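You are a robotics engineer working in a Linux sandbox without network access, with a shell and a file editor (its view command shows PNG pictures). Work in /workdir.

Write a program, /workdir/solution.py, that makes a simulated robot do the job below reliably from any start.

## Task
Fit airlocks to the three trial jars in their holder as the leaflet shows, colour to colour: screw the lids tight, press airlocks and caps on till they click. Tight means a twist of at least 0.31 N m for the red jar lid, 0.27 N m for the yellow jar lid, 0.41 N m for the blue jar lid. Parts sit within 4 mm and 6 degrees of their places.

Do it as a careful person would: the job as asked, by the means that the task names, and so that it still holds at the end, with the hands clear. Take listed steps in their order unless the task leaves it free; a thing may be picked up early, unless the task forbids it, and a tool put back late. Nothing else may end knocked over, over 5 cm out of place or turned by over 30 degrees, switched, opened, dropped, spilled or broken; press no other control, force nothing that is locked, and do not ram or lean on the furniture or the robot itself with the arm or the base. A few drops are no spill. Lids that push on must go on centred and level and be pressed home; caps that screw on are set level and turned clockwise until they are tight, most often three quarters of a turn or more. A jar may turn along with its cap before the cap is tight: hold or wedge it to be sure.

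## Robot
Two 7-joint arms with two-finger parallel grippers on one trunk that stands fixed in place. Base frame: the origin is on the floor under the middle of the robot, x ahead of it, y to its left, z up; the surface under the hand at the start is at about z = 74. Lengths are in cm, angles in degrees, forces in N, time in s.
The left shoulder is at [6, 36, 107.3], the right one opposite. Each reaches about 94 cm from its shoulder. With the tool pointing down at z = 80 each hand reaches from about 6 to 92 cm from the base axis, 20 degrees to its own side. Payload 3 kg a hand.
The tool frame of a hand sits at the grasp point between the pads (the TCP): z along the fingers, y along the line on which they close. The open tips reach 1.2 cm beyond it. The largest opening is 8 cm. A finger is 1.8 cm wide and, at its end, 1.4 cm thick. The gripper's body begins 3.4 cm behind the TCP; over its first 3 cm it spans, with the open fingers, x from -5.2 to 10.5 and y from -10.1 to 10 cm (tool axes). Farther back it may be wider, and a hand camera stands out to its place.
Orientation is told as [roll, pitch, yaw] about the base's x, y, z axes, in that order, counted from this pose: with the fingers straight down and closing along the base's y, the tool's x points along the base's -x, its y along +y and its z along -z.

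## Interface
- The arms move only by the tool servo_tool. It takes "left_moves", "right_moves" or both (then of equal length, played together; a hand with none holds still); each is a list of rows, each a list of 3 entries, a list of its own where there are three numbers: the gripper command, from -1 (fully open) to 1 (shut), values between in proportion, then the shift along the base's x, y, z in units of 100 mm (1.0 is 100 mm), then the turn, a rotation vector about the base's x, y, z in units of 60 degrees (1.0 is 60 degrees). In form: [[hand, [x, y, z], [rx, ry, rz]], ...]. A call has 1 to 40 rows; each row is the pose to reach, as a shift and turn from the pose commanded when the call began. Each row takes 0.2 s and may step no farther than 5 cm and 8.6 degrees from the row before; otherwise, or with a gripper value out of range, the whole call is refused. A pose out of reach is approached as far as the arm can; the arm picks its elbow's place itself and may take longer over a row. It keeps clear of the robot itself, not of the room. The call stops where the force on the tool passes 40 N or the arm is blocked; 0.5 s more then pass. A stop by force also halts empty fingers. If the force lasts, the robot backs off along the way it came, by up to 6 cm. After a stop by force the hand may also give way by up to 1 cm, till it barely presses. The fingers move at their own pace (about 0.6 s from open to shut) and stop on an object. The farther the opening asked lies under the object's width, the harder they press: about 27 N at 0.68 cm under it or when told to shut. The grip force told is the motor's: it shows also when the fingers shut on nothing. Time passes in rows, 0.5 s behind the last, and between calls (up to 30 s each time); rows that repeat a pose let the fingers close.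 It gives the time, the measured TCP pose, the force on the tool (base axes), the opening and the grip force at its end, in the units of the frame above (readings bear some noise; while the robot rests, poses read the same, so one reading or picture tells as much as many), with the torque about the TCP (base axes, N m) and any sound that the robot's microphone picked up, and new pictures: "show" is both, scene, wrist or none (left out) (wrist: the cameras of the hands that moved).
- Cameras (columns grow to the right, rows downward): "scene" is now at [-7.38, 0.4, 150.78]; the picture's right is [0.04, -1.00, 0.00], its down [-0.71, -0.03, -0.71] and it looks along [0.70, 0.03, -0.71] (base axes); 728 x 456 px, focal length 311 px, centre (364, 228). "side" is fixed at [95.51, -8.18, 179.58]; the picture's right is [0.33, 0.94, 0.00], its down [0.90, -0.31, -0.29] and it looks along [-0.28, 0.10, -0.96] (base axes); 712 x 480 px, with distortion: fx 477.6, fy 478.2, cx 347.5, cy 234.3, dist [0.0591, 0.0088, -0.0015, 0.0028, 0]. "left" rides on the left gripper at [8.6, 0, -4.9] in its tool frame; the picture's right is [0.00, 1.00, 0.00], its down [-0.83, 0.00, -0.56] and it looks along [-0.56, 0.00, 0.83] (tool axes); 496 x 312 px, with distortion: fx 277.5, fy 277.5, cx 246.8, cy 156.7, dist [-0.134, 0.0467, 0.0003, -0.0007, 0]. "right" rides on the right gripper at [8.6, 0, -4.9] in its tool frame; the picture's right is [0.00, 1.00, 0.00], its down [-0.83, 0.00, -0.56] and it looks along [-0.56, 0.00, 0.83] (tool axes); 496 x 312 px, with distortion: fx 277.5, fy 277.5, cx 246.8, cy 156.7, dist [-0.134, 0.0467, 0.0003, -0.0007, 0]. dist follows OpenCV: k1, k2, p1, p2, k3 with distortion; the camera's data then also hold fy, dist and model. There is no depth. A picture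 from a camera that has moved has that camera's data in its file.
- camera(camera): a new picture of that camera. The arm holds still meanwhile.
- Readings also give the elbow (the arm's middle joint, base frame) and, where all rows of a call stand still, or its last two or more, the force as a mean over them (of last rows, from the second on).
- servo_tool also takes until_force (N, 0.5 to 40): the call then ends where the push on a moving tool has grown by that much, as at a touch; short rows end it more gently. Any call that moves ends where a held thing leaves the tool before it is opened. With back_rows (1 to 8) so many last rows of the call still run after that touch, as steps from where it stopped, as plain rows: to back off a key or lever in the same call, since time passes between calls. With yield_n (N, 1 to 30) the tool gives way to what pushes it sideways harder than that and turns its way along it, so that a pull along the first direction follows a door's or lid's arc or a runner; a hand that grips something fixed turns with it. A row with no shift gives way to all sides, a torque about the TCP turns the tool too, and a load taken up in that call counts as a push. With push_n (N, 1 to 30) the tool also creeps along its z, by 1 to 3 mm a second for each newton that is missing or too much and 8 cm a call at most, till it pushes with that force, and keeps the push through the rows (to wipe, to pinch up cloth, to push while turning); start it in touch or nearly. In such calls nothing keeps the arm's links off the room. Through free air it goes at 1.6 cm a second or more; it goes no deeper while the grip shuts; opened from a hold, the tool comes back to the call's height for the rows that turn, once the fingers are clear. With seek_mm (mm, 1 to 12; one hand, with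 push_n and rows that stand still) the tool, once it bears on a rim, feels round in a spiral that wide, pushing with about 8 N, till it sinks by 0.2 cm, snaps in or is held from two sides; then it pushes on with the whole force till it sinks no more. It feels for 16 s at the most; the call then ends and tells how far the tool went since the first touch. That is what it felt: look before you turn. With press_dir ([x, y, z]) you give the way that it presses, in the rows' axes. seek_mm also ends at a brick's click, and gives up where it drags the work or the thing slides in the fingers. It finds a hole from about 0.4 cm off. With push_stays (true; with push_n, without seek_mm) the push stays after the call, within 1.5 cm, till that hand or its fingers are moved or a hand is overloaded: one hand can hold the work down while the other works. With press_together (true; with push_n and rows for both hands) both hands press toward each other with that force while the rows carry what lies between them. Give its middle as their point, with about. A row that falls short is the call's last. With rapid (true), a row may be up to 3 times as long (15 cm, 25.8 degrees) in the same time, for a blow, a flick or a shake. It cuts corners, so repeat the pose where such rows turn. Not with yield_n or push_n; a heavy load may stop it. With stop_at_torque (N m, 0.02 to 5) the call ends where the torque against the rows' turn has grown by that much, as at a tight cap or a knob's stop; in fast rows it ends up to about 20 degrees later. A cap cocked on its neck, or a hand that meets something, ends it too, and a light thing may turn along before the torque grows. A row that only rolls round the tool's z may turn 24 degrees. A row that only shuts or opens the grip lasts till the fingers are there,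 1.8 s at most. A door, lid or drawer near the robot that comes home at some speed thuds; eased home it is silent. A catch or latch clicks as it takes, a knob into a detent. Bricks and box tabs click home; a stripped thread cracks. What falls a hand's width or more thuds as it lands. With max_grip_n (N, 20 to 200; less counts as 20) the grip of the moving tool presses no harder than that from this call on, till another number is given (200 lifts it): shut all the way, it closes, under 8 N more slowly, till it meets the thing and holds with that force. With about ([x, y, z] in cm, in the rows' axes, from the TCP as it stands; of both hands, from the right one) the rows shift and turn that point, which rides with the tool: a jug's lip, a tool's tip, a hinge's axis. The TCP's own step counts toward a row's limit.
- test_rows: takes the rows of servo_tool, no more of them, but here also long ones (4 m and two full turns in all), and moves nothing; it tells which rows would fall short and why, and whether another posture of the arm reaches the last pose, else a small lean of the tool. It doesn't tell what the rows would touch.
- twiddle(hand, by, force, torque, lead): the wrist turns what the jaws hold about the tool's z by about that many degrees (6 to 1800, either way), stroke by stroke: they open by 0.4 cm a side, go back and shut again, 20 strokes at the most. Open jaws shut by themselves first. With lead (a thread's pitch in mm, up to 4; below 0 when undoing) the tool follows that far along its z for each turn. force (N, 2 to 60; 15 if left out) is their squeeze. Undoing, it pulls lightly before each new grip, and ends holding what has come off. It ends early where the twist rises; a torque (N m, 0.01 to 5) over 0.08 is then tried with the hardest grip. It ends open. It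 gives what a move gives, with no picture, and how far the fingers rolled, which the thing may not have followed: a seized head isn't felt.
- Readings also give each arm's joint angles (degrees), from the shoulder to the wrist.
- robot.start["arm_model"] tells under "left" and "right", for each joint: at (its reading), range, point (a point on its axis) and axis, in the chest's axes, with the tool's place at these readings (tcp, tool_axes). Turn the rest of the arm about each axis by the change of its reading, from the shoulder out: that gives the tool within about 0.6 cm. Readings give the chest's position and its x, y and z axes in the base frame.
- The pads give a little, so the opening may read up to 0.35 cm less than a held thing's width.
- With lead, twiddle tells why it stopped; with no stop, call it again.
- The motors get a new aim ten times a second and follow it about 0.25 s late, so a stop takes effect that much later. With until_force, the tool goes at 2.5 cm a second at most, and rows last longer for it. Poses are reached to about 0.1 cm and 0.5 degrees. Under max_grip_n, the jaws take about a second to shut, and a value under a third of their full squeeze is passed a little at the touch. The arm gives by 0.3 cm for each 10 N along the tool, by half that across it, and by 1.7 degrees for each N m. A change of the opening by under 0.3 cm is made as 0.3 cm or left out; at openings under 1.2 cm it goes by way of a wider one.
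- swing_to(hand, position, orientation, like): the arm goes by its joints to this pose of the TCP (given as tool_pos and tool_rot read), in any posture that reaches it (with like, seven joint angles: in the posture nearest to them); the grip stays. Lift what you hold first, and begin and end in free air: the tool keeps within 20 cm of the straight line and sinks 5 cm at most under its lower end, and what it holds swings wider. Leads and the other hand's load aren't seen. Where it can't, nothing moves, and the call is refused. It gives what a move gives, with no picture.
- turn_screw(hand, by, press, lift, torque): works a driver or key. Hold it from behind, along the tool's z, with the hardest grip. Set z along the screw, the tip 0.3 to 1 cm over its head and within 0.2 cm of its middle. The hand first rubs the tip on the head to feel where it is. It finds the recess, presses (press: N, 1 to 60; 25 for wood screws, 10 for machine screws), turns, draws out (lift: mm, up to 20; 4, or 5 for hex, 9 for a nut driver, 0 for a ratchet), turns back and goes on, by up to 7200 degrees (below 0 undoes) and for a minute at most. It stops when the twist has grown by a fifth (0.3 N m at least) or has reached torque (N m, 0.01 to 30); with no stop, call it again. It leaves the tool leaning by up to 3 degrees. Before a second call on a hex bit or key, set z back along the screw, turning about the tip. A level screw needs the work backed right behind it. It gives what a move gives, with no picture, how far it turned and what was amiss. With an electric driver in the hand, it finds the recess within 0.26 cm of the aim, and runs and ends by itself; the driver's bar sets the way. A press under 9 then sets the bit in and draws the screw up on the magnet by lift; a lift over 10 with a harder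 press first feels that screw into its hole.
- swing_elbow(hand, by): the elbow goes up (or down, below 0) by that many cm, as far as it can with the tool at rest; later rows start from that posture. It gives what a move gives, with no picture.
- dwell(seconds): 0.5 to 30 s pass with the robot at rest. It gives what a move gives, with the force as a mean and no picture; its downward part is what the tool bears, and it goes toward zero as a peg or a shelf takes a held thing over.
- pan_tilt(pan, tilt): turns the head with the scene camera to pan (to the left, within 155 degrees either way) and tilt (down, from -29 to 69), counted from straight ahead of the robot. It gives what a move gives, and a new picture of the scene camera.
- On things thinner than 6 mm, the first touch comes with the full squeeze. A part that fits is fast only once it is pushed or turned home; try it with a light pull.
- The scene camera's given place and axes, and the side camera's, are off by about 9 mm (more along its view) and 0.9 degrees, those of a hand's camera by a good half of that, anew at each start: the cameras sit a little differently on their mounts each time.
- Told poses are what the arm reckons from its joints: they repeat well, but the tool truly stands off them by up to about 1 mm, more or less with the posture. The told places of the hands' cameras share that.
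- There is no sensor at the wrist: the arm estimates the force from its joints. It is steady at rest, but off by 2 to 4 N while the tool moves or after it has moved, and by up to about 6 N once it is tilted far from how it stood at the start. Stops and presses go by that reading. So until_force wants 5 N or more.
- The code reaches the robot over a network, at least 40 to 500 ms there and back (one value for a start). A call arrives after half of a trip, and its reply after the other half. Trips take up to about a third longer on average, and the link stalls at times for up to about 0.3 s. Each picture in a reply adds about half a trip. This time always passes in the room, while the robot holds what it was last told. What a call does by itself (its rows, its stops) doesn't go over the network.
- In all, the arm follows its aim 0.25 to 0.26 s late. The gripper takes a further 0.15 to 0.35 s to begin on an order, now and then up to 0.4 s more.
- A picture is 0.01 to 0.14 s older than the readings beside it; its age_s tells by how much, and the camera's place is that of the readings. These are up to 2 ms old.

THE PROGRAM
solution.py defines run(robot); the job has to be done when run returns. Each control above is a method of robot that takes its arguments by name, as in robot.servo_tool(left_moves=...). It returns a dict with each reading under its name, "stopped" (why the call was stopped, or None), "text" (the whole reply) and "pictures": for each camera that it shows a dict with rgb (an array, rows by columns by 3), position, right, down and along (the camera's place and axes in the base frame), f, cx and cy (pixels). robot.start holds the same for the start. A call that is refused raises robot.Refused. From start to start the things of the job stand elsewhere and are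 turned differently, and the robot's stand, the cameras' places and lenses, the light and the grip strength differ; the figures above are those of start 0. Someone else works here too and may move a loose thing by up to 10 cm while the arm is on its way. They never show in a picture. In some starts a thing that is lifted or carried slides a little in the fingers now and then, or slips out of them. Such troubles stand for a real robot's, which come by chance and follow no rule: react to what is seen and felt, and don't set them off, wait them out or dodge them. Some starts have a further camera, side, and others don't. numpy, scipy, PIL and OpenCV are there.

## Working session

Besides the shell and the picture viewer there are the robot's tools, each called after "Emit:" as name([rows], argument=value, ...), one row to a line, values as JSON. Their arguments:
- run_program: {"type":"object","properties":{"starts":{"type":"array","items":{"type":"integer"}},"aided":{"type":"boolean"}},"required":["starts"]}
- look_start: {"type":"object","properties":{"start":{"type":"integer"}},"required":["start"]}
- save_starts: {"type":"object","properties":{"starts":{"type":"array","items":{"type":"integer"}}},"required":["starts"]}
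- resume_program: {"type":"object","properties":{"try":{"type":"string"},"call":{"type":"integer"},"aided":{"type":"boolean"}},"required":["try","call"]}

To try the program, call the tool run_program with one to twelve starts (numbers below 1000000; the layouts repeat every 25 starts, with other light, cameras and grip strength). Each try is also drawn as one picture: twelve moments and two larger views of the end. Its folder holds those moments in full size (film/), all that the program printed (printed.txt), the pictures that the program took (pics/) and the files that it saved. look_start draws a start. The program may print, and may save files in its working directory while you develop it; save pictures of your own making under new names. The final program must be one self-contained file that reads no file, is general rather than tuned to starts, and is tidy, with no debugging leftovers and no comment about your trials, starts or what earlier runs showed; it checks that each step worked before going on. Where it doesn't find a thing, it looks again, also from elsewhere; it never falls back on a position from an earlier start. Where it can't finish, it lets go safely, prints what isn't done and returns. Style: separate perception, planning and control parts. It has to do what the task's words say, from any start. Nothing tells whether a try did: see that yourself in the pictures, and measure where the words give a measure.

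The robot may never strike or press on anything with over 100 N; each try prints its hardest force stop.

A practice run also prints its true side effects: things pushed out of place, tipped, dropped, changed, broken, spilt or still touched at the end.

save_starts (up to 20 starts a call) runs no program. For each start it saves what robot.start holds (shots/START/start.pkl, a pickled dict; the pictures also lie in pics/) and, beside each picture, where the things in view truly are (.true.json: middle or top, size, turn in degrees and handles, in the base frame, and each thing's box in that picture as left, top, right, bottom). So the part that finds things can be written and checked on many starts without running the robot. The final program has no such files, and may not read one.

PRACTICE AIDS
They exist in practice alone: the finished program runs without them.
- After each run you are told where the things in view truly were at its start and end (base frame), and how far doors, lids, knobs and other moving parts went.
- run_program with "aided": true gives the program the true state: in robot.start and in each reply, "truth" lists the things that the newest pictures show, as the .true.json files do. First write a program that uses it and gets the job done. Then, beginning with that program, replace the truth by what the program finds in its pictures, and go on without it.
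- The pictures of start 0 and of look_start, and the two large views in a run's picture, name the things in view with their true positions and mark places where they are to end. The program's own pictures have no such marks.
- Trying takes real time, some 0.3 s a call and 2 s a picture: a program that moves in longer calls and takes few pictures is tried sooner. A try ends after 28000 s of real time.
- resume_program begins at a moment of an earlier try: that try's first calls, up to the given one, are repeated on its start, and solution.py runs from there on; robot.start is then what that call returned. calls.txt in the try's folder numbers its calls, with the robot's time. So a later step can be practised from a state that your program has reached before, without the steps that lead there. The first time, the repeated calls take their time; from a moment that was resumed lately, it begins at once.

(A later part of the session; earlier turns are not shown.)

Emit:
run_program(starts=[153,129,131,158,134,138,139,142,144,145], aided=true)

```text
start 153: the program ran to its end; ended at 911 s after 485 calls; force stops 0; side effects: none; picture: runs/025_start153/film.png
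truly, at the start (base frame, cm): red trial jar middle [70.8, 7.3, 80.4], turned -139.0 degrees; white float middle [67.2, -7.9, 76.6], turned 139.0 degrees; yellow trial jar middle [86.5, 38.8, 76.8], turned -86.0 degrees; white float middle [67.7, -16.7, 76.6], turned 39.0 degrees; blue trial jar middle [72.5, 23.1, 80.4], turned -33.0 degrees; white float middle [67.6, -25.1, 76.6], turned -157.0 degrees; red jar lid middle [63.5, 35.0, 75.9], turned -90.0 degrees; red airlock middle [76.4, -19.7, 76.6], turned 164.0 degrees; red airlock cap middle [74.5, -4.2, 75.6], turned -87.0 degrees; yellow jar lid middle [63.5, 26.0, 75.9], turned -90.0 degrees; yellow airlock middle [76.8, -35.1, 75.7], turned 80.0 degrees; yellow airlock cap middle [55.3, -28.9, 75.3], turned -107.0 degrees; blue jar lid middle [52.3, 33.9, 75.9], turned -49.0 degrees; blue airlock middle [80.1, -10.9, 75.6], turned 0.0 degrees; blue airlock cap middle [49.5, 1.0, 75.1], turned -12.0 degrees; jar holder middle [59.0, 6.0, 76.8], turned -90.0 degrees
truly, at the end (base frame, cm): red trial jar middle [59.9, 15.5, 81.4], turned 33.0 degrees; white float middle [59.9, 15.4, 90.8], turned 79.0 degrees; yellow trial jar middle [60.0, 6.1, 81.4], turned -165.0 degrees; white float middle [59.9, -3.8, 90.8], turned 25.0 degrees; blue trial jar middle [59.8, -3.7, 81.4], turned -77.0 degrees; white float middle [59.8, 6.0, 90.8], turned 61.0 degrees; red jar lid middle [59.9, 15.5, 86.6], turned 35.0 degrees; red airlock middle [59.9, 15.5, 89.6], turned -62.0 degrees; red airlock cap middle [59.9, 15.5, 93.2], turned 123.0 degrees; yellow jar lid middle [60.0, 6.1, 86.6], turned -163.0 degrees; yellow airlock middle [60.0, 6.1, 89.6], turned -169.0 degrees; yellow airlock cap middle [60.0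, 6.1, 93.2], turned 144.0 degrees; blue jar lid middle [59.8, -3.7, 86.6], turned 10.0 degrees; blue airlock middle [59.8, -3.7, 89.6], turned 50.0 degrees; blue airlock cap middle [59.8, -3.7, 93.2], turned 153.0 degrees; straining cloth middle [62.0, -45.1, 76.0], its own corners [[58.6, -39.5, 74.1], [57.1, -49.5, 74.1], [64.2, -53.0, 74.1], [67.8, -35.5, 74.1]], 29% lying open
red stack: done
yellow stack: done
blue stack: done

start 129: the program ran to its end; ended at 941 s after 485 calls; force stops 0; side effects: none; picture: runs/025_start129/film.png
truly, at the start (base frame, cm): red trial jar middle [71.8, 5.3, 80.4], turned -1.0 degrees; white float middle [67.7, -9.1, 76.6], turned 12.0 degrees; yellow trial jar middle [73.3, 44.9, 76.8], turned -5.0 degrees; white float middle [68.1, -22.7, 76.6], turned 121.0 degrees; blue trial jar middle [75.1, 20.7, 80.4], turned -23.0 degrees; white float middle [64.9, -35.1, 75.0], turned 176.0 degrees; red jar lid middle [63.5, 30.0, 75.9], turned -90.0 degrees; red airlock middle [73.0, -24.0, 79.3], turned -90.0 degrees; red airlock cap middle [76.3, -4.3, 75.6], turned 120.0 degrees; yellow jar lid middle [63.5, 21.0, 75.9], turned -90.0 degrees; yellow airlock middle [73.2, -38.8, 75.7], turned -90.0 degrees; yellow airlock cap middle [60.6, -23.1, 75.6], turned -28.0 degrees; blue jar lid middle [55.2, 27.8, 75.9], turned 98.0 degrees; blue airlock middle [70.1, -15.4, 76.6], turned -104.0 degrees; blue airlock cap middle [45.9, -3.9, 74.6], turned -128.0 degrees; jar holder middle [59.0, 1.0, 76.8], turned -90.0 degrees
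truly, at the end (base frame, cm): red trial jar middle [59.9, 10.4, 81.4], turned 173.0 degrees; white float middle [59.8, 10.3, 90.8], turned -176.0 degrees; yellow trial jar middle [59.9, 0.9, 81.4], turned 19.0 degrees; white float middle [59.9, 0.8, 90.8], turned -14.0 degrees; blue trial jar middle [59.7, -8.6, 81.4], turned -59.0 degrees; white float middle [59.8, -8.6, 90.8], turned 97.0 degrees; red jar lid middle [59.9, 10.4, 86.6], turned 50.0 degrees; red airlock middle [59.9, 10.4, 89.6], turned -73.0 degrees; red airlock cap middle [59.9, 10.4, 93.2], turned -173.0 degrees; yellow jar lid middle [59.9, 0.9, 86.6], turned -122.0 degrees; yellow airlock middle [59.9, 0.9, 89.6], turned 128.0 degrees; yellow airlock cap middle [59.9, 0.9, 93.2], turned -101.0 degrees; blue jar lid middle [59.7, -8.6, 86.6], turned 172.0 degrees; blue airlock middle [59.7, -8.6, 89.6], turned -2.0 degrees; blue airlock cap middle [59.7, -8.6, 93.2], turned -151.0 degrees; straining cloth middle [62.0, -50.1, 76.0], its own corners [[58.6, -44.5, 74.1], [57.1, -54.5, 74.1], [64.2, -58.0, 74.1], [67.8, -40.5, 74.1]], 29% lying open
the red airlock slipped out of the right hand
the blue airlock slipped out of the right hand
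red stack: done
yellow stack: done
blue stack: done

start 131: the program ran to its end; ended at 869 s after 484 calls; force stops 0; side effects: none; picture: runs/025_start131/film.png
truly, at the start (base frame, cm): red trial jar middle [77.5, 6.1, 80.4], turned 102.0 degrees; white float middle [73.7, -13.5, 76.6], turned 112.0 degrees; yellow trial jar middle [77.2, 43.2, 76.8], turned -2.0 degrees; white float middle [69.5, -21.7, 76.6], turned 117.0 degrees; blue trial jar middle [79.8, 20.6, 80.4], turned -3.0 degrees; white float middle [84.9, -23.3, 75.0], turned -95.0 degrees; red jar lid middle [67.1, 32.2, 75.9], turned -53.0 degrees; red airlock middle [69.1, -28.0, 76.6], turned -115.0 degrees; red airlock cap middle [76.5, -3.7, 75.6], turned -2.0 degrees; yellow jar lid middle [68.5, 21.0, 75.9], turned -90.0 degrees; yellow airlock middle [91.5, -34.3, 75.7], turned 174.0 degrees; yellow airlock cap middle [64.9, -35.8, 74.6], turned -47.0 degrees; blue jar lid middle [56.6, 30.6, 75.9], turned -45.0 degrees; blue airlock middle [79.7, -14.7, 76.6], turned -82.0 degrees; blue airlock cap middle [49.8, -6.7, 74.6], turned 149.0 degrees; jar holder middle [64.0, 1.0, 76.8], turned -90.0 degrees
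truly, at the end (base frame, cm): red trial jar middle [64.9, 10.4, 81.4], turned 155.0 degrees; white float middle [65.2, 0.9, 90.8], turned 82.0 degrees; yellow trial jar middle [65.0, 1.0, 81.4], turned 168.0 degrees; white float middle [65.0, -8.7, 90.8], turned -145.0 degrees; blue trial jar middle [65.0, -8.6, 81.4], turned -33.0 degrees; white float middle [65.1, 10.2, 90.8], turned -91.0 degrees; red jar lid middle [64.9, 10.4, 86.6], turned 119.0 degrees; red airlock middle [64.9, 10.4, 89.6], turned -40.0 degrees; red airlock cap middle [64.9, 10.4, 93.2], turned -145.0 degrees; yellow jar lid middle [65.0, 1.0, 86.6], turned -165.0 degrees; yellow airlock middle [65.0, 1.0, 89.6], turned -45.0 degrees; yellow airlock cap middle [65.0, 1.0, 93.2], turned 16.0 degrees; blue jar lid middle [65.0, -8.6, 86.6], turned 4.0 degrees; blue airlock middle [65.0, -8.6, 89.6], turned -50.0 degrees; blue airlock cap middle [65.0, -8.6, 93.2], turned 21.0 degrees; straining cloth middle [67.0, -50.1, 76.0], its own corners [[63.6, -44.5, 74.1], [62.1, -54.5, 74.1], [69.2, -58.0, 74.1], [72.8, -40.5, 74.1]], 29% lying open
red stack: done
yellow stack: done
blue stack: done

start 158: the program ran to its end; ended at 923 s after 503 calls; force stops 0; side effects: none; picture: runs/025_start158/film.png
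truly, at the start (base frame, cm): red trial jar middle [72.5, 12.0, 80.4], turned -90.0 degrees; white float middle [73.4, 3.6, 76.6], turned -168.0 degrees; yellow trial jar middle [75.3, 46.1, 76.8], turned -23.0 degrees; white float middle [73.6, -34.9, 75.0], turned -4.0 degrees; blue trial jar middle [72.5, 21.0, 80.4], turned -90.0 degrees; white float middle [64.5, -30.0, 76.6], turned -90.0 degrees; red jar lid middle [62.1, 34.6, 75.9], turned -11.0 degrees; red airlock middle [76.4, -23.4, 76.6], turned 99.0 degrees; red airlock cap middle [68.1, -18.1, 75.6], turned -11.0 degrees; yellow jar lid middle [63.5, 21.0, 75.9], turned -90.0 degrees; yellow airlock middle [68.6, -30.6, 76.6], turned 88.0 degrees; yellow airlock cap middle [47.7, -6.7, 74.6], turned -163.0 degrees; blue jar lid middle [47.9, 30.1, 75.0], turned -28.0 degrees; blue airlock middle [73.8, -14.1, 76.6], turned 168.0 degrees; blue airlock cap middle [56.0, -22.4, 75.6], turned 54.0 degrees; jar holder middle [59.0, 1.0, 76.8], turned -90.0 degrees
truly, at the end (base frame, cm): red trial jar middle [59.8, 10.5, 81.4], turned 100.0 degrees; white float middle [59.9, 10.5, 90.8], turned 169.0 degrees; yellow trial jar middle [59.9, 0.9, 81.4], turned -135.0 degrees; white float middle [59.9, -8.7, 90.8], turned -139.0 degrees; blue trial jar middle [59.7, -8.6, 81.4], turned -129.0 degrees; white float middle [59.9, 0.8, 90.8], turned -121.0 degrees; red jar lid middle [59.8, 10.5, 86.6], turned -171.0 degrees; red airlock middle [59.8, 10.5, 89.6], turned 142.0 degrees; red airlock cap middle [59.8, 10.5, 93.2], turned 86.0 degrees; yellow jar lid middle [59.9, 0.9, 86.6], turned -143.0 degrees; yellow airlock middle [59.9, 0.9, 89.6], turned -106.0 degrees; yellow airlock cap middle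 [59.9, 0.9, 93.2], turned 149.0 degrees; blue jar lid middle [59.7, -8.6, 86.6], turned 153.0 degrees; blue airlock middle [59.7, -8.6, 89.6], turned 21.0 degrees; blue airlock cap middle [59.7, -8.6, 93.2], turned 3.0 degrees; straining cloth middle [62.0, -50.1, 76.0], its own corners [[58.6, -44.5, 74.1], [57.1, -54.5, 74.1], [64.2, -58.0, 74.1], [67.8, -40.5, 74.1]], 29% lying open
red stack: done
yellow stack: done
blue stack: done

start 134: the program ran to its end; ended at 871 s after 464 calls; force stops 0; side effects: none; picture: runs/025_start134/film.png
truly, at the start (base frame, cm): red trial jar middle [73.6, -3.9, 80.4], turned 140.0 degrees; white float middle [66.0, -21.5, 76.6], turned 16.0 degrees; yellow trial jar middle [76.4, 33.5, 79.4], turned 101.0 degrees; white float middle [66.3, -28.4, 76.6], turned -90.0 degrees; blue trial jar middle [72.5, 16.0, 80.4], turned -90.0 degrees; white float middle [66.5, -37.4, 76.6], turned 80.0 degrees; red jar lid middle [63.5, 25.0, 75.9], turned -90.0 degrees; red airlock middle [73.0, -29.0, 79.3], turned -90.0 degrees; red airlock cap middle [71.8, 7.1, 75.6], turned -104.0 degrees; yellow jar lid middle [63.5, 16.0, 75.9], turned -90.0 degrees; yellow airlock middle [71.0, -45.2, 75.7], turned 81.0 degrees; yellow airlock cap middle [44.4, -15.4, 74.6], turned -133.0 degrees; blue jar lid middle [58.2, 33.1, 75.0], turned 153.0 degrees; blue airlock middle [76.8, -16.6, 76.6], turned 68.0 degrees; blue airlock cap middle [53.6, -42.6, 74.6], turned -179.0 degrees; jar holder middle [59.0, -4.0, 76.8], turned -90.0 degrees
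truly, at the end (base frame, cm): red trial jar middle [60.0, 5.4, 81.4], turned 180.0 degrees; white float middle [59.9, -13.5, 90.8], turned -74.0 degrees; yellow trial jar middle [59.8, -4.1, 81.4], turned -40.0 degrees; white float middle [60.0, -4.1, 90.8], turned 106.0 degrees; blue trial jar middle [60.0, -13.5, 81.4], turned 121.0 degrees; white float middle [60.2, 5.4, 90.8], turned -94.0 degrees; red jar lid middle [60.0, 5.4, 86.6], turned 171.0 degrees; red airlock middle [60.0, 5.4, 89.6], turned -38.0 degrees; red airlock cap middle [60.0, 5.4, 93.2], turned 113.0 degrees; yellow jar lid middle [59.8, -4.1, 86.6], turned -170.0 degrees; yellow airlock middle [59.8, -4.1, 89.6], turned 45.0 degrees; yellow airlock cap middle [59.8, -4.1, 93.2], turned 101.0 degrees; blue jar lid middle [60.0, -13.5, 86.6], turned -129.0 degrees; blue airlock middle [60.0, -13.5, 89.6], turned -63.0 degrees; blue airlock cap middle [60.0, -13.5, 93.2], turned -96.0 degrees; straining cloth middle [62.0, -55.1, 76.0], its own corners [[58.6, -49.5, 74.1], [57.1, -59.5, 74.1], [64.2, -63.0, 74.1], [67.8, -45.5, 74.1]], 29% lying open
red stack: done
yellow stack: done
blue stack: done

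start 138: the program ran to its end; ended at 861 s after 477 calls; force stops 0; side effects: none; picture: runs/025_start138/film.png
truly, at the start (base frame, cm): red trial jar middle [77.9, -3.5, 80.4], turned 162.0 degrees; white float middle [77.5, -12.2, 76.6], turned 134.0 degrees; yellow trial jar middle [85.4, 24.5, 79.4], turned -140.0 degrees; white float middle [73.2, -31.1, 76.6], turned 24.0 degrees; blue trial jar middle [79.5, 9.6, 80.4], turned 7.0 degrees; white float middle [84.2, -40.9, 75.0], turned 93.0 degrees; red jar lid middle [68.5, 20.0, 75.9], turned -90.0 degrees; red airlock middle [78.0, -34.0, 79.3], turned -90.0 degrees; red airlock cap middle [73.2, -17.6, 75.6], turned -55.0 degrees; yellow jar lid middle [68.5, 11.0, 75.9], turned -90.0 degrees; yellow airlock middle [76.1, -51.9, 75.7], turned 81.0 degrees; yellow airlock cap middle [64.5, -36.0, 75.6], turned -25.0 degrees; blue jar lid middle [59.7, 23.9, 75.9], turned -1.0 degrees; blue airlock middle [84.2, -26.5, 75.6], turned -1.0 degrees; blue airlock cap middle [68.1, -47.9, 74.6], turned 96.0 degrees; jar holder middle [64.0, -9.0, 76.8], turned -90.0 degrees
truly, at the end (base frame, cm): red trial jar middle [64.9, 0.5, 81.4], turned -174.0 degrees; white float middle [64.6, -8.9, 90.8], turned -32.0 degrees; yellow trial jar middle [64.7, -9.0, 81.4], turned 95.0 degrees; white float middle [65.0, 0.6, 90.8], turned -6.0 degrees; blue trial jar middle [64.9, -18.4, 81.4], turned 11.0 degrees; white float middle [64.9, -18.3, 90.8], turned -127.0 degrees; red jar lid middle [64.9, 0.5, 86.6], turned 158.0 degrees; red airlock middle [64.9, 0.5, 89.6], turned -82.0 degrees; red airlock cap middle [64.9, 0.5, 93.2], turned -70.0 degrees; yellow jar lid middle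 [64.7, -9.0, 86.6], turned -168.0 degrees; yellow airlock middle [64.7, -9.0, 89.6], turned -116.0 degrees; yellow airlock cap middle [64.7, -9.0, 93.2], turned 73.0 degrees; blue jar lid middle [64.9, -18.4, 86.6], turned 38.0 degrees; blue airlock middle [64.9, -18.4, 89.6], turned 149.0 degrees; blue airlock cap middle [64.9, -18.4, 93.2], turned 65.0 degrees; straining cloth middle [67.0, -60.1, 76.0], its own corners [[63.6, -54.5, 74.1], [62.1, -64.5, 74.1], [69.2, -68.0, 74.1], [72.8, -50.5, 74.1]], 29% lying open
the blue jar isn't where it was
red stack: done
yellow stack: done
blue stack: done

start 139: the program ran to its end; ended at 928 s after 503 calls; force stops 0; side effects: none; picture: runs/025_start139/film.png
truly, at the start (base frame, cm): red trial jar middle [78.3, 2.7, 80.4], turned -139.0 degrees; white float middle [73.4, -10.6, 76.6], turned 75.0 degrees; yellow trial jar middle [78.5, 45.2, 76.8], turned 1.0 degrees; white float middle [73.4, -31.9, 76.6], turned 28.0 degrees; blue trial jar middle [77.5, 21.0, 80.4], turned -90.0 degrees; white float middle [83.9, -23.6, 75.0], turned 87.0 degrees; red jar lid middle [68.0, 33.9, 75.9], turned -178.0 degrees; red airlock middle [73.6, -23.9, 76.6], turned -179.0 degrees; red airlock cap middle [74.3, 14.8, 75.6], turned -97.0 degrees; yellow jar lid middle [68.5, 21.0, 75.9], turned -90.0 degrees; yellow airlock middle [92.8, -31.0, 75.7], turned -13.0 degrees; yellow airlock cap middle [61.5, -21.0, 75.6], turned 84.0 degrees; blue jar lid middle [53.4, 29.1, 75.5], turned -47.0 degrees; blue airlock middle [74.6, -17.6, 76.6], turned -17.0 degrees; blue airlock cap middle [67.9, -31.9, 75.6], turned 110.0 degrees; jar holder middle [64.0, 1.0, 76.8], turned -90.0 degrees
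truly, at the end (base frame, cm): red trial jar middle [64.9, 10.5, 81.4], turned -91.0 degrees; white float middle [64.9, 0.8, 90.8], turned 30.0 degrees; yellow trial jar middle [64.9, 0.9, 81.4], turned 63.0 degrees; white float middle [65.0, 10.5, 90.8], turned -176.0 degrees; blue trial jar middle [64.9, -8.5, 81.4], turned -127.0 degrees; white float middle [65.0, -8.5, 90.8], turned 166.0 degrees; red jar lid middle [64.9, 10.5, 86.6], turned -12.0 degrees; red airlock middle [64.9, 10.5, 89.6], turned -61.0 degrees; red airlock cap middle [64.9, 10.5, 93.2], turned -70.0 degrees; yellow jar lid middle [64.9, 0.9, 86.6], turned -166.0 degrees; yellow airlock middle [64.9, 0.9, 89.6], turned 164.0 degrees; yellow airlock cap middle [64.9, 0.9, 93.2], turned 144.0 degrees; blue jar lid middle [64.9, -8.5, 86.6], turned 137.0 degrees; blue airlock middle [64.9, -8.5, 89.6], turned -63.0 degrees; blue airlock cap middle [64.9, -8.5, 93.2], turned -44.0 degrees; straining cloth middle [67.0, -50.1, 76.0], its own corners [[63.6, -44.5, 74.1], [62.1, -54.5, 74.1], [69.2, -58.0, 74.1], [72.8, -40.5, 74.1]], 29% lying open
the red jar isn't where it was
red stack: done
yellow stack: done
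blue stack: done

start 142: the program ran to its end; ended at 1109 s after 505 calls; force stops 0; side effects: none; picture: runs/025_start142/film.png
truly, at the start (base frame, cm): red trial jar middle [71.4, 9.2, 80.4], turned -106.0 degrees; white float middle [71.7, -14.8, 76.6], turned -90.0 degrees; yellow trial jar middle [76.1, 34.3, 80.4], turned 65.0 degrees; white float middle [64.5, -24.0, 76.6], turned -90.0 degrees; blue trial jar middle [73.4, 22.4, 80.4], turned 110.0 degrees; white float middle [64.6, -36.7, 75.0], turned 178.0 degrees; red jar lid middle [62.4, 35.7, 75.8], turned -150.0 degrees; red airlock middle [79.9, -25.5, 75.6], turned -12.0 degrees; red airlock cap middle [62.8, -18.7, 75.6], turned -65.0 degrees; yellow jar lid middle [63.5, 21.0, 75.9], turned -90.0 degrees; yellow airlock middle [68.2, -27.3, 76.7], turned -173.0 degrees; yellow airlock cap middle [42.4, -38.7, 74.6], turned -100.0 degrees; blue jar lid middle [50.6, 31.5, 75.9], turned 16.0 degrees; blue airlock middle [79.8, -18.7, 75.6], turned -5.0 degrees; blue airlock cap middle [59.7, -24.9, 75.6], turned -179.0 degrees; jar holder middle [59.0, 1.0, 76.8], turned -90.0 degrees
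truly, at the end (base frame, cm): red trial jar middle [59.8, 10.4, 81.4], turned 179.0 degrees; white float middle [60.0, 1.0, 90.8], turned -60.0 degrees; yellow trial jar middle [59.9, 1.1, 81.4], turned -78.0 degrees; white float middle [59.9, 10.3, 90.8], turned 90.0 degrees; blue trial jar middle [59.7, -8.6, 81.4], turned 74.0 degrees; white float middle [59.9, -8.4, 90.8], turned 92.0 degrees; red jar lid middle [59.8, 10.4, 86.6], turned 133.0 degrees; red airlock middle [59.8, 10.4, 89.6], turned -74.0 degrees; red airlock cap middle [59.8, 10.4, 93.2], turned -105.0 degrees; yellow jar lid middle [59.9, 1.1, 86.6], turned -146.0 degrees; yellow airlock middle [59.9, 1.1, 89.6], turned -105.0 degrees; yellow airlock cap middle [59.9, 1.1, 93.2], turned 79.0 degrees; blue jar lid middle [59.7, -8.6, 86.6], turned -5.0 degrees; blue airlock middle [59.7, -8.6, 89.6], turned 75.0 degrees; blue airlock cap middle [59.7, -8.6, 93.2], turned 21.0 degrees; straining cloth middle [62.0, -50.1, 76.0], its own corners [[58.6, -44.5, 74.1], [57.1, -54.5, 74.1], [64.2, -58.0, 74.1], [67.8, -40.5, 74.1]], 29% lying open
red stack: done
yellow stack: done
blue stack: done

start 144: the program ran to its end; ended at 995 s after 519 calls; force stops 0; side effects: none; picture: runs/025_start144/film.png
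truly, at the start (base frame, cm): red trial jar middle [72.5, 17.0, 80.4], turned -90.0 degrees; white float middle [72.1, 8.6, 76.6], turned 143.0 degrees; yellow trial jar middle [80.7, 34.8, 79.4], turned 27.0 degrees; white float middle [67.8, -17.3, 76.6], turned 64.0 degrees; blue trial jar middle [75.0, 26.1, 80.4], turned -89.0 degrees; white float middle [67.6, -23.9, 76.6], turned -29.0 degrees; red jar lid middle [63.3, 36.8, 75.9], turned -30.0 degrees; red airlock middle [76.8, -19.2, 76.6], turned -118.0 degrees; red airlock cap middle [67.9, 0.7, 75.6], turned -179.0 degrees; yellow jar lid middle [63.5, 26.0, 75.9], turned -90.0 degrees; yellow airlock middle [72.8, -35.6, 75.7], turned 83.0 degrees; yellow airlock cap middle [59.5, -23.7, 75.6], turned -16.0 degrees; blue jar lid middle [54.5, 36.4, 75.9], turned -14.0 degrees; blue airlock middle [79.5, -4.4, 75.9], turned 22.0 degrees; blue airlock cap middle [43.4, -7.3, 74.6], turned 173.0 degrees; straining cloth middle [62.0, -45.1, 76.0], its own corners [[58.6, -39.5, 74.1], [57.1, -49.5, 74.1], [64.2, -53.0, 74.1], [67.8, -35.5, 74.1]], 29% lying open
truly, at the end (base frame, cm): red trial jar middle [59.9, 15.6, 81.4], turned -21.0 degrees; white float middle [59.9, 15.7, 90.8], turned -131.0 degrees; yellow trial jar middle [59.9, 5.9, 81.4], turned -120.0 degrees; white float middle [60.1, -3.5, 90.8], turned 49.0 degrees; blue trial jar middle [60.0, -3.5, 81.4], turned 166.0 degrees; white float middle [59.8, 5.7, 90.8], turned -173.0 degrees; red jar lid middle [59.9, 15.6, 86.6], turned -156.0 degrees; red airlock middle [59.9, 15.6, 89.6], turned -177.0 degrees; red airlock cap middle [59.9, 15.6, 93.2], turned 64.0 degrees; yellow jar lid middle [59.9, 5.9, 86.6], turned -169.0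 degrees; yellow airlock middle [59.9, 5.9, 89.6], turned -151.0 degrees; yellow airlock cap middle [59.9, 5.9, 93.2], turned 142.0 degrees; blue jar lid middle [60.0, -3.5, 86.6], turned 26.0 degrees; blue airlock middle [60.0, -3.5, 89.6], turned -67.0 degrees; blue airlock cap middle [60.0, -3.5, 93.2], turned 136.0 degrees; straining cloth middle [62.0, -45.1, 76.0], its own corners [[58.6, -39.5, 74.1], [57.1, -49.5, 74.1], [64.2, -53.0, 74.1], [67.8, -35.5, 74.1]], 29% lying open
the blue jar slipped out of the left hand
red stack: done
yellow stack: done
blue stack: done

start 145: the program ran to its end; ended at 1317 s after 670 calls; force stops 0; side effects: none; picture: runs/025_start145/film.png
truly, at the start (base frame, cm): red trial jar middle [75.2, 3.8, 80.4], turned -20.0 degrees; white float middle [79.2, -21.2, 75.0], turned 90.0 degrees; yellow trial jar middle [79.9, 31.2, 79.4], turned -30.0 degrees; white float middle [78.9, -28.6, 75.0], turned -89.0 degrees; blue trial jar middle [76.6, 21.1, 80.4], turned 172.0 degrees; white float middle [66.3, -31.6, 76.6], turned -107.0 degrees; red jar lid middle [62.8, 34.2, 75.9], turned -134.0 degrees; red airlock middle [68.7, -23.7, 78.2], turned -139.0 degrees; red airlock cap middle [73.8, -12.5, 75.6], turned -115.0 degrees; yellow jar lid middle [66.9, 20.3, 75.9], turned -96.0 degrees; yellow airlock middle [65.7, -23.6, 76.6], turned 4.0 degrees; yellow airlock cap middle [56.8, -29.1, 75.6], turned -39.0 degrees; blue jar lid middle [55.5, 25.5, 75.9], turned -90.0 degrees; blue airlock middle [65.6, -16.9, 76.7], turned -178.0 degrees; blue airlock cap middle [62.2, -36.4, 74.6], turned 89.0 degrees; jar holder middle [59.0, 1.0, 76.8], turned -90.0 degrees
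truly, at the end (base frame, cm): red trial jar middle [59.7, 10.6, 81.4], turned 172.0 degrees; white float middle [79.2, -21.2, 75.0], turned 90.0 degrees; yellow trial jar middle [59.7, 0.9, 81.4], turned -50.0 degrees; white float middle [78.9, -28.6, 75.0], turned -89.0 degrees; blue trial jar middle [59.7, -8.6, 81.4], turned -109.0 degrees; white float middle [66.3, -31.6, 76.6], turned -107.0 degrees; red jar lid middle [59.7, 10.6, 86.6], turned -17.0 degrees; red airlock middle [61.5, 9.9, 88.8], turned 162.0 degrees; red airlock cap middle [43.8, 19.9, 74.6], turned 49.0 degrees; yellow jar lid middle [59.7, 0.9, 86.6], turned -178.0 degrees; yellow airlock middle [59.7, 0.9, 89.6], turned 1.0 degrees; yellow airlock cap middle [56.8, -29.1, 75.6], turned -39.0 degrees; blue jar lid middle [59.7, -8.6, 86.6], turned 88.0 degrees; blue airlock middle [59.7, -8.6, 89.6], turned 7.0 degrees; blue airlock cap middle [62.2, -36.4, 74.6], turned 89.0 degrees; orange t-shirt middle [84.3, 58.1, 77.0], its own corners (two of the hem, then the upper outer ends) [[76.5, 60.1, 74.2], [83.2, 55.2, 74.4], [83.1, 49.4, 74.1], [78.8, 66.9, 74.1]], the middle of its top edge [94.2, 55.5, 74.9], 18% lying open
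the red airlock doesn't click
the red airlock isn't where it was
the red airlock isn't where it was
the red airlock isn't where it was
the red airlock isn't where it was
the red airlock isn't where it was
the red airlock isn't where it was
DEV CAP [3, 4, 4]
```

```bash
cd /workdir && wc -l src/*.py && ls runs | tail -30
```

```text
run017: seek_mm did NOT find grommet from 0.36/0.5/0.75 offset (16 s each) -> use vision + own tapping. Disturbance: yellow cap was moved 7.5cm while hand approached it.
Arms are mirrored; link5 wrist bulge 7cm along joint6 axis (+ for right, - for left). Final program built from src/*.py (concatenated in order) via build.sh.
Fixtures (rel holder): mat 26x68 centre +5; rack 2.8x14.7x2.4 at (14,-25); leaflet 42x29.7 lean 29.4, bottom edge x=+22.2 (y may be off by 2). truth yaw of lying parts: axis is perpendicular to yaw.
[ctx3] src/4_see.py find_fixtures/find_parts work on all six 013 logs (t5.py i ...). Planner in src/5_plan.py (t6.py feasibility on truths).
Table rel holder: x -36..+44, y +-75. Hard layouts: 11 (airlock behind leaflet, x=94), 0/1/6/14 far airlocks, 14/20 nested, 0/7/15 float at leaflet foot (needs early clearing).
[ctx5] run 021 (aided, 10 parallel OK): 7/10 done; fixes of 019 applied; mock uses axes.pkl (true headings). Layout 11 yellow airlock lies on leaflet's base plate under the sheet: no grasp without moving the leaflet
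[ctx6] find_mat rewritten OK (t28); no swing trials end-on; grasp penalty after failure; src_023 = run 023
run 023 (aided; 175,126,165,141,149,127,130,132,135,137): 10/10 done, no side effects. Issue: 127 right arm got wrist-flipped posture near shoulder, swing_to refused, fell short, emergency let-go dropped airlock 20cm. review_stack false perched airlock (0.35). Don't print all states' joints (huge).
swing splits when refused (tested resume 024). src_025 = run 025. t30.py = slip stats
   93 src/0_base.py
  230 src/1_kit.py
  112 src/2_view.py
  161 src/3_fit.py
  341 src/4_see.py
  173 src/5_room.py
  279 src/6_plan.py
  154 src/7_control.py
  115 src/8_cell.py
  422 src/9_job.py
 2080 total
022_start113
022_start116
022_start118
022_start121
022_start122
022_start123
022_start124
022_start140
022_start150
023_start126
023_start127
023_start130
023_start132
023_start135
023_start137
023_start141
023_start149
023_start165
023_start175
024_start127
025_start129
025_start131
025_start134
025_start138
025_start139
025_start142
025_start144
025_start145
025_start153
025_start158
```

```bash
cd /workdir && wc -l runs/025_start145/dev.txt && grep -n "click\|snap\|isn't\|red airlock" runs/025_start145/dev.txt | head -60; for d in runs/025_*; do echo $d $(grep -c "heard.*snap" $d/dev.txt) $(grep -c REFUSED $d/dev.txt); done
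```

```text
288 runs/025_start145/dev.txt
14:      red airlock r0.55 at [ 68.65 -23.65  78.19] t40.6 ERR[-0.05  0.05 -0.01] t41 
140:[263 476s w922] PLAN 0.3s red airlock -> red right cost 0.43 open 4.9 w3.3 off [0.6 0.  2.4] slant 30 lean 11
141:[269 487s w934]  rest v46 red airlock r0.46 at [ 68.48 -22.64  78.19] t40.6 ERR[0.08 0.16 0.69] t56 moved [-0.17  1.01 -0.  ] 13
142:[269 487s w935] PLAN 0.3s red airlock -> red right cost 0.34 open 4.9 w3.3 off [0.6 0.  2.4] slant 30 lean 11
143:[271 489s w939]  rest v47 red airlock r0.50 at [ 68.51 -22.67  78.19] t40.6 ERR[0.11 0.13 0.69] t56 moved [ 0.03 -0.02 -0.  ] 1
146:[279 502s w962]  held v48 red airlock r0.43 at [59.96 10.27 93.99] t0.6 ERR[-0.04 -0.53  0.39] t16 moved [ 0.05 -0.04  0.03] 0.7 w2.96
148:[281 504s w967]   feel 7 short 2.40 [59.89  9.88 94.2 ] F [ 2.1 -0.6 -0.6] red airlock r0.43 at [59.98 10.42 91.7 ] t0.5 ERR[-0.02 -0.58  0.4 ] t16
149:[284 508s w974]   feel 7 short 2.42 [60.09  9.87 94.22] F [ 2.4 -0.6 -2.1] red airlock r0.43 at [60.16 10.39 91.72] t0.1 ERR[-0.04 -0.41  0.42] t19
150:[287 511s w981]   feel 7 short 2.42 [59.67  9.83 94.22] F [ 2.1 -0.7 -2.2] red airlock r0.43 at [59.75 10.36 91.72] t0.2 ERR[-0.05 -0.34  0.42] t20
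151:[290 514s w988]   feel 7 short 2.33 [59.94  9.97 94.13] F [ 0.6 -0.1 -2.2] red airlock r0.43 at [60.01 10.5  91.63] t0.1 ERR[ 0.01 -0.3   0.43] t23
152:[293 517s w996]   feel 7 short 1.81 [59.74  9.62 93.61] F [1.7 0.3 0.4] red airlock r0.43 at [59.82 10.13 91.11] t0.2 ERR[ 0.02 -0.17  0.31] t26
153:[296 521s w1004]   feel 7 short 1.71 [59.79 10.02 93.51] F [ 0.3 -0.4 -1. ] red airlock r0.43 at [59.87 10.57 91.01] t0.6 ERR[ 0.07 -0.03  0.31] t31
154:[299 525s w1013]   feel 7 short 0.67 [60.08  9.58 92.46] F [ 1.9 -2.   0.4] red airlock r0.43 at [60.15 10.11 89.96] t0.2 ERR[0.15 0.51 0.06] t48
155:[301 531s w1027]   feel 22 short 0.83 [60.05  9.67 91.69] F [ 2.2 -1.4 -0.3] red airlock r0.43 at [60.12 10.2  89.19] t0.2 ERR[ 0.12  0.8  -0.21] t58
159:[309 544s w1045] PRINT the red airlock doesn't click
161:[319 565s w1073]  review red airlock r0.26 at [59.77 10.48 91.87] t5.8 ERR[-1.73  0.58  3.07] t90
164:[358 634s w1173]  review red airlock r0.26 at [59.72 10.38 90.91] t15.5 ERR[-1.78  0.48  2.11] t90
185:      red airlock r0.38 at [80.16 56.54 75.65] t90.0 ERR[ 18.66  46.64 -13.15] t90
193:[435 840s w1474] heard snap
204:[454 878s w1542] heard snap
208:[457 881s w1547] PLAN 0.2s red airlock -> red left cost 0.28 open 4.9 w3.3 off [0.  0.  2.4] slant 50 lean 40
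209:[463 892s w1574]  rest v103 red airlock r0.21 at [80.48 56.27 75.65] t90.0 ERR[ 18.98  46.37 -13.15] t90 moved [ 0.32 -0.27 -0.  ] 5
210:[463 892s w1574] PRINT the red airlock isn't where it was
213:[513 983s w1734]  review red airlock r0.23 at [60.27 10.65 89.6 ] t0.1 ERR[-1.23  0.75  0.8 ] t90
222:      red airlock r0.34 at [85.34 49.51 75.65] t90.0 ERR[ 23.84  39.61 -13.15] t90 
230:[519 1004s w1766] PLAN 1.0s red airlock -> red left cost 0.43 open 4.9 w3.3 off [0.  0.  2.4] slant 60 lean 30
231:[526 1020s w1798]  rest v128 red airlock r0.18 at [84.1  50.02 75.65] t90.0 ERR[ 22.6   40.12 -13.15] t90 moved [-1.24  0.51 -0.  ] 2
232:[526 1020s w1798] PRINT the red airlock isn't where it was
234:      red airlock r0.31 at [86.67 49.01 79.3 ] t0.0 ERR[25.17 39.11 -9.5 ] t90
235:[536 1044s w1877] PLAN 0.4s red airlock -> red left cost 0.00 open 4.9 w3.3 off [0.  0.  2.4] slant 30 lean 30
236:[540 1052s w1885]  rest v133 red airlock r0.06 at [87.12 48.9  79.3 ] t0.0 ERR[25.62 39.   -9.5 ] t90 moved [ 0.45 -0.1   0.  ] 0
237:[540 1052s w1885] PRINT the red airlock isn't where it was
239:      red airlock r0.32 at [87.2  51.88 77.12] t45.1 ERR[ 25.7   41.98 -11.68] t90
240:[549 1071s w1913] PLAN 0.3s red airlock -> red left cost 0.41 open 4.9 w3.3 off [0.  0.  2.4] slant 60 lean 16
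241:[553 1081s w1932]  rest v138 red airlock r0.28 at [87.51 52.23 77.12] t45.1 ERR[ 26.01  42.33 -11.68] t90 moved [0.31 0.35 0.  ] 2
242:[553 1081s w1932] PRINT the red airlock isn't where it was
245:[599 1165s w2063]  review red airlock r0.23 at [60.32 10.59 89.6 ] t0.1 ERR[-1.18  0.69  0.8 ] t90
254:      red airlock r0.35 at [89.42 50.33 77.18] t37.8 ERR[ 27.92  40.43 -11.62] t90 
262:[604 1180s w2086] PLAN 1.2s red airlock -> red left cost 0.15 open 4.9 w3.3 off [0.  0.  2.4] slant 20 lean 18
263:[609 1192s w2100]  rest v163 red airlock r0.29 at [93.19 54.11 77.18] t37.8 ERR[ 31.69  44.21 -11.62] t90 moved [3.77 3.78 0.  ] 6
264:[609 1192s w2100] PRINT the red airlock isn't where it was
267:[657 1281s w2216]  review red airlock r0.28 at [59.8  10.41 90.86] t14.4 ERR[-1.7   0.51  2.06] t90
276:      red airlock r0.32 at [81.1 59.7 79.3] t0.0 ERR[19.6 49.8 -9.5] t90 
284:[664 1305s w2249] PLAN 1.3s red airlock -> red left cost 0.00 open 4.9 w3.3 off [0.  0.  2.4] slant 30 lean 30
285:[669 1317s w2262]  rest v188 red airlock r0.13 at [81.11 60.3  79.3 ] t0.0 ERR[19.61 50.4  -9.5 ] t90 moved [ 0.   0.6 -0. ] 0
286:[669 1317s w2262] PRINT the red airlock isn't where it was
runs/025_start129 6 0
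runs/025_start131 6 0
runs/025_start134 6 3
runs/025_start138 6 1
runs/025_start139 6 5
runs/025_start142 6 2
runs/025_start144 6 0
runs/025_start145 2 1
runs/025_start153 6 0
runs/025_start158 6 1
```

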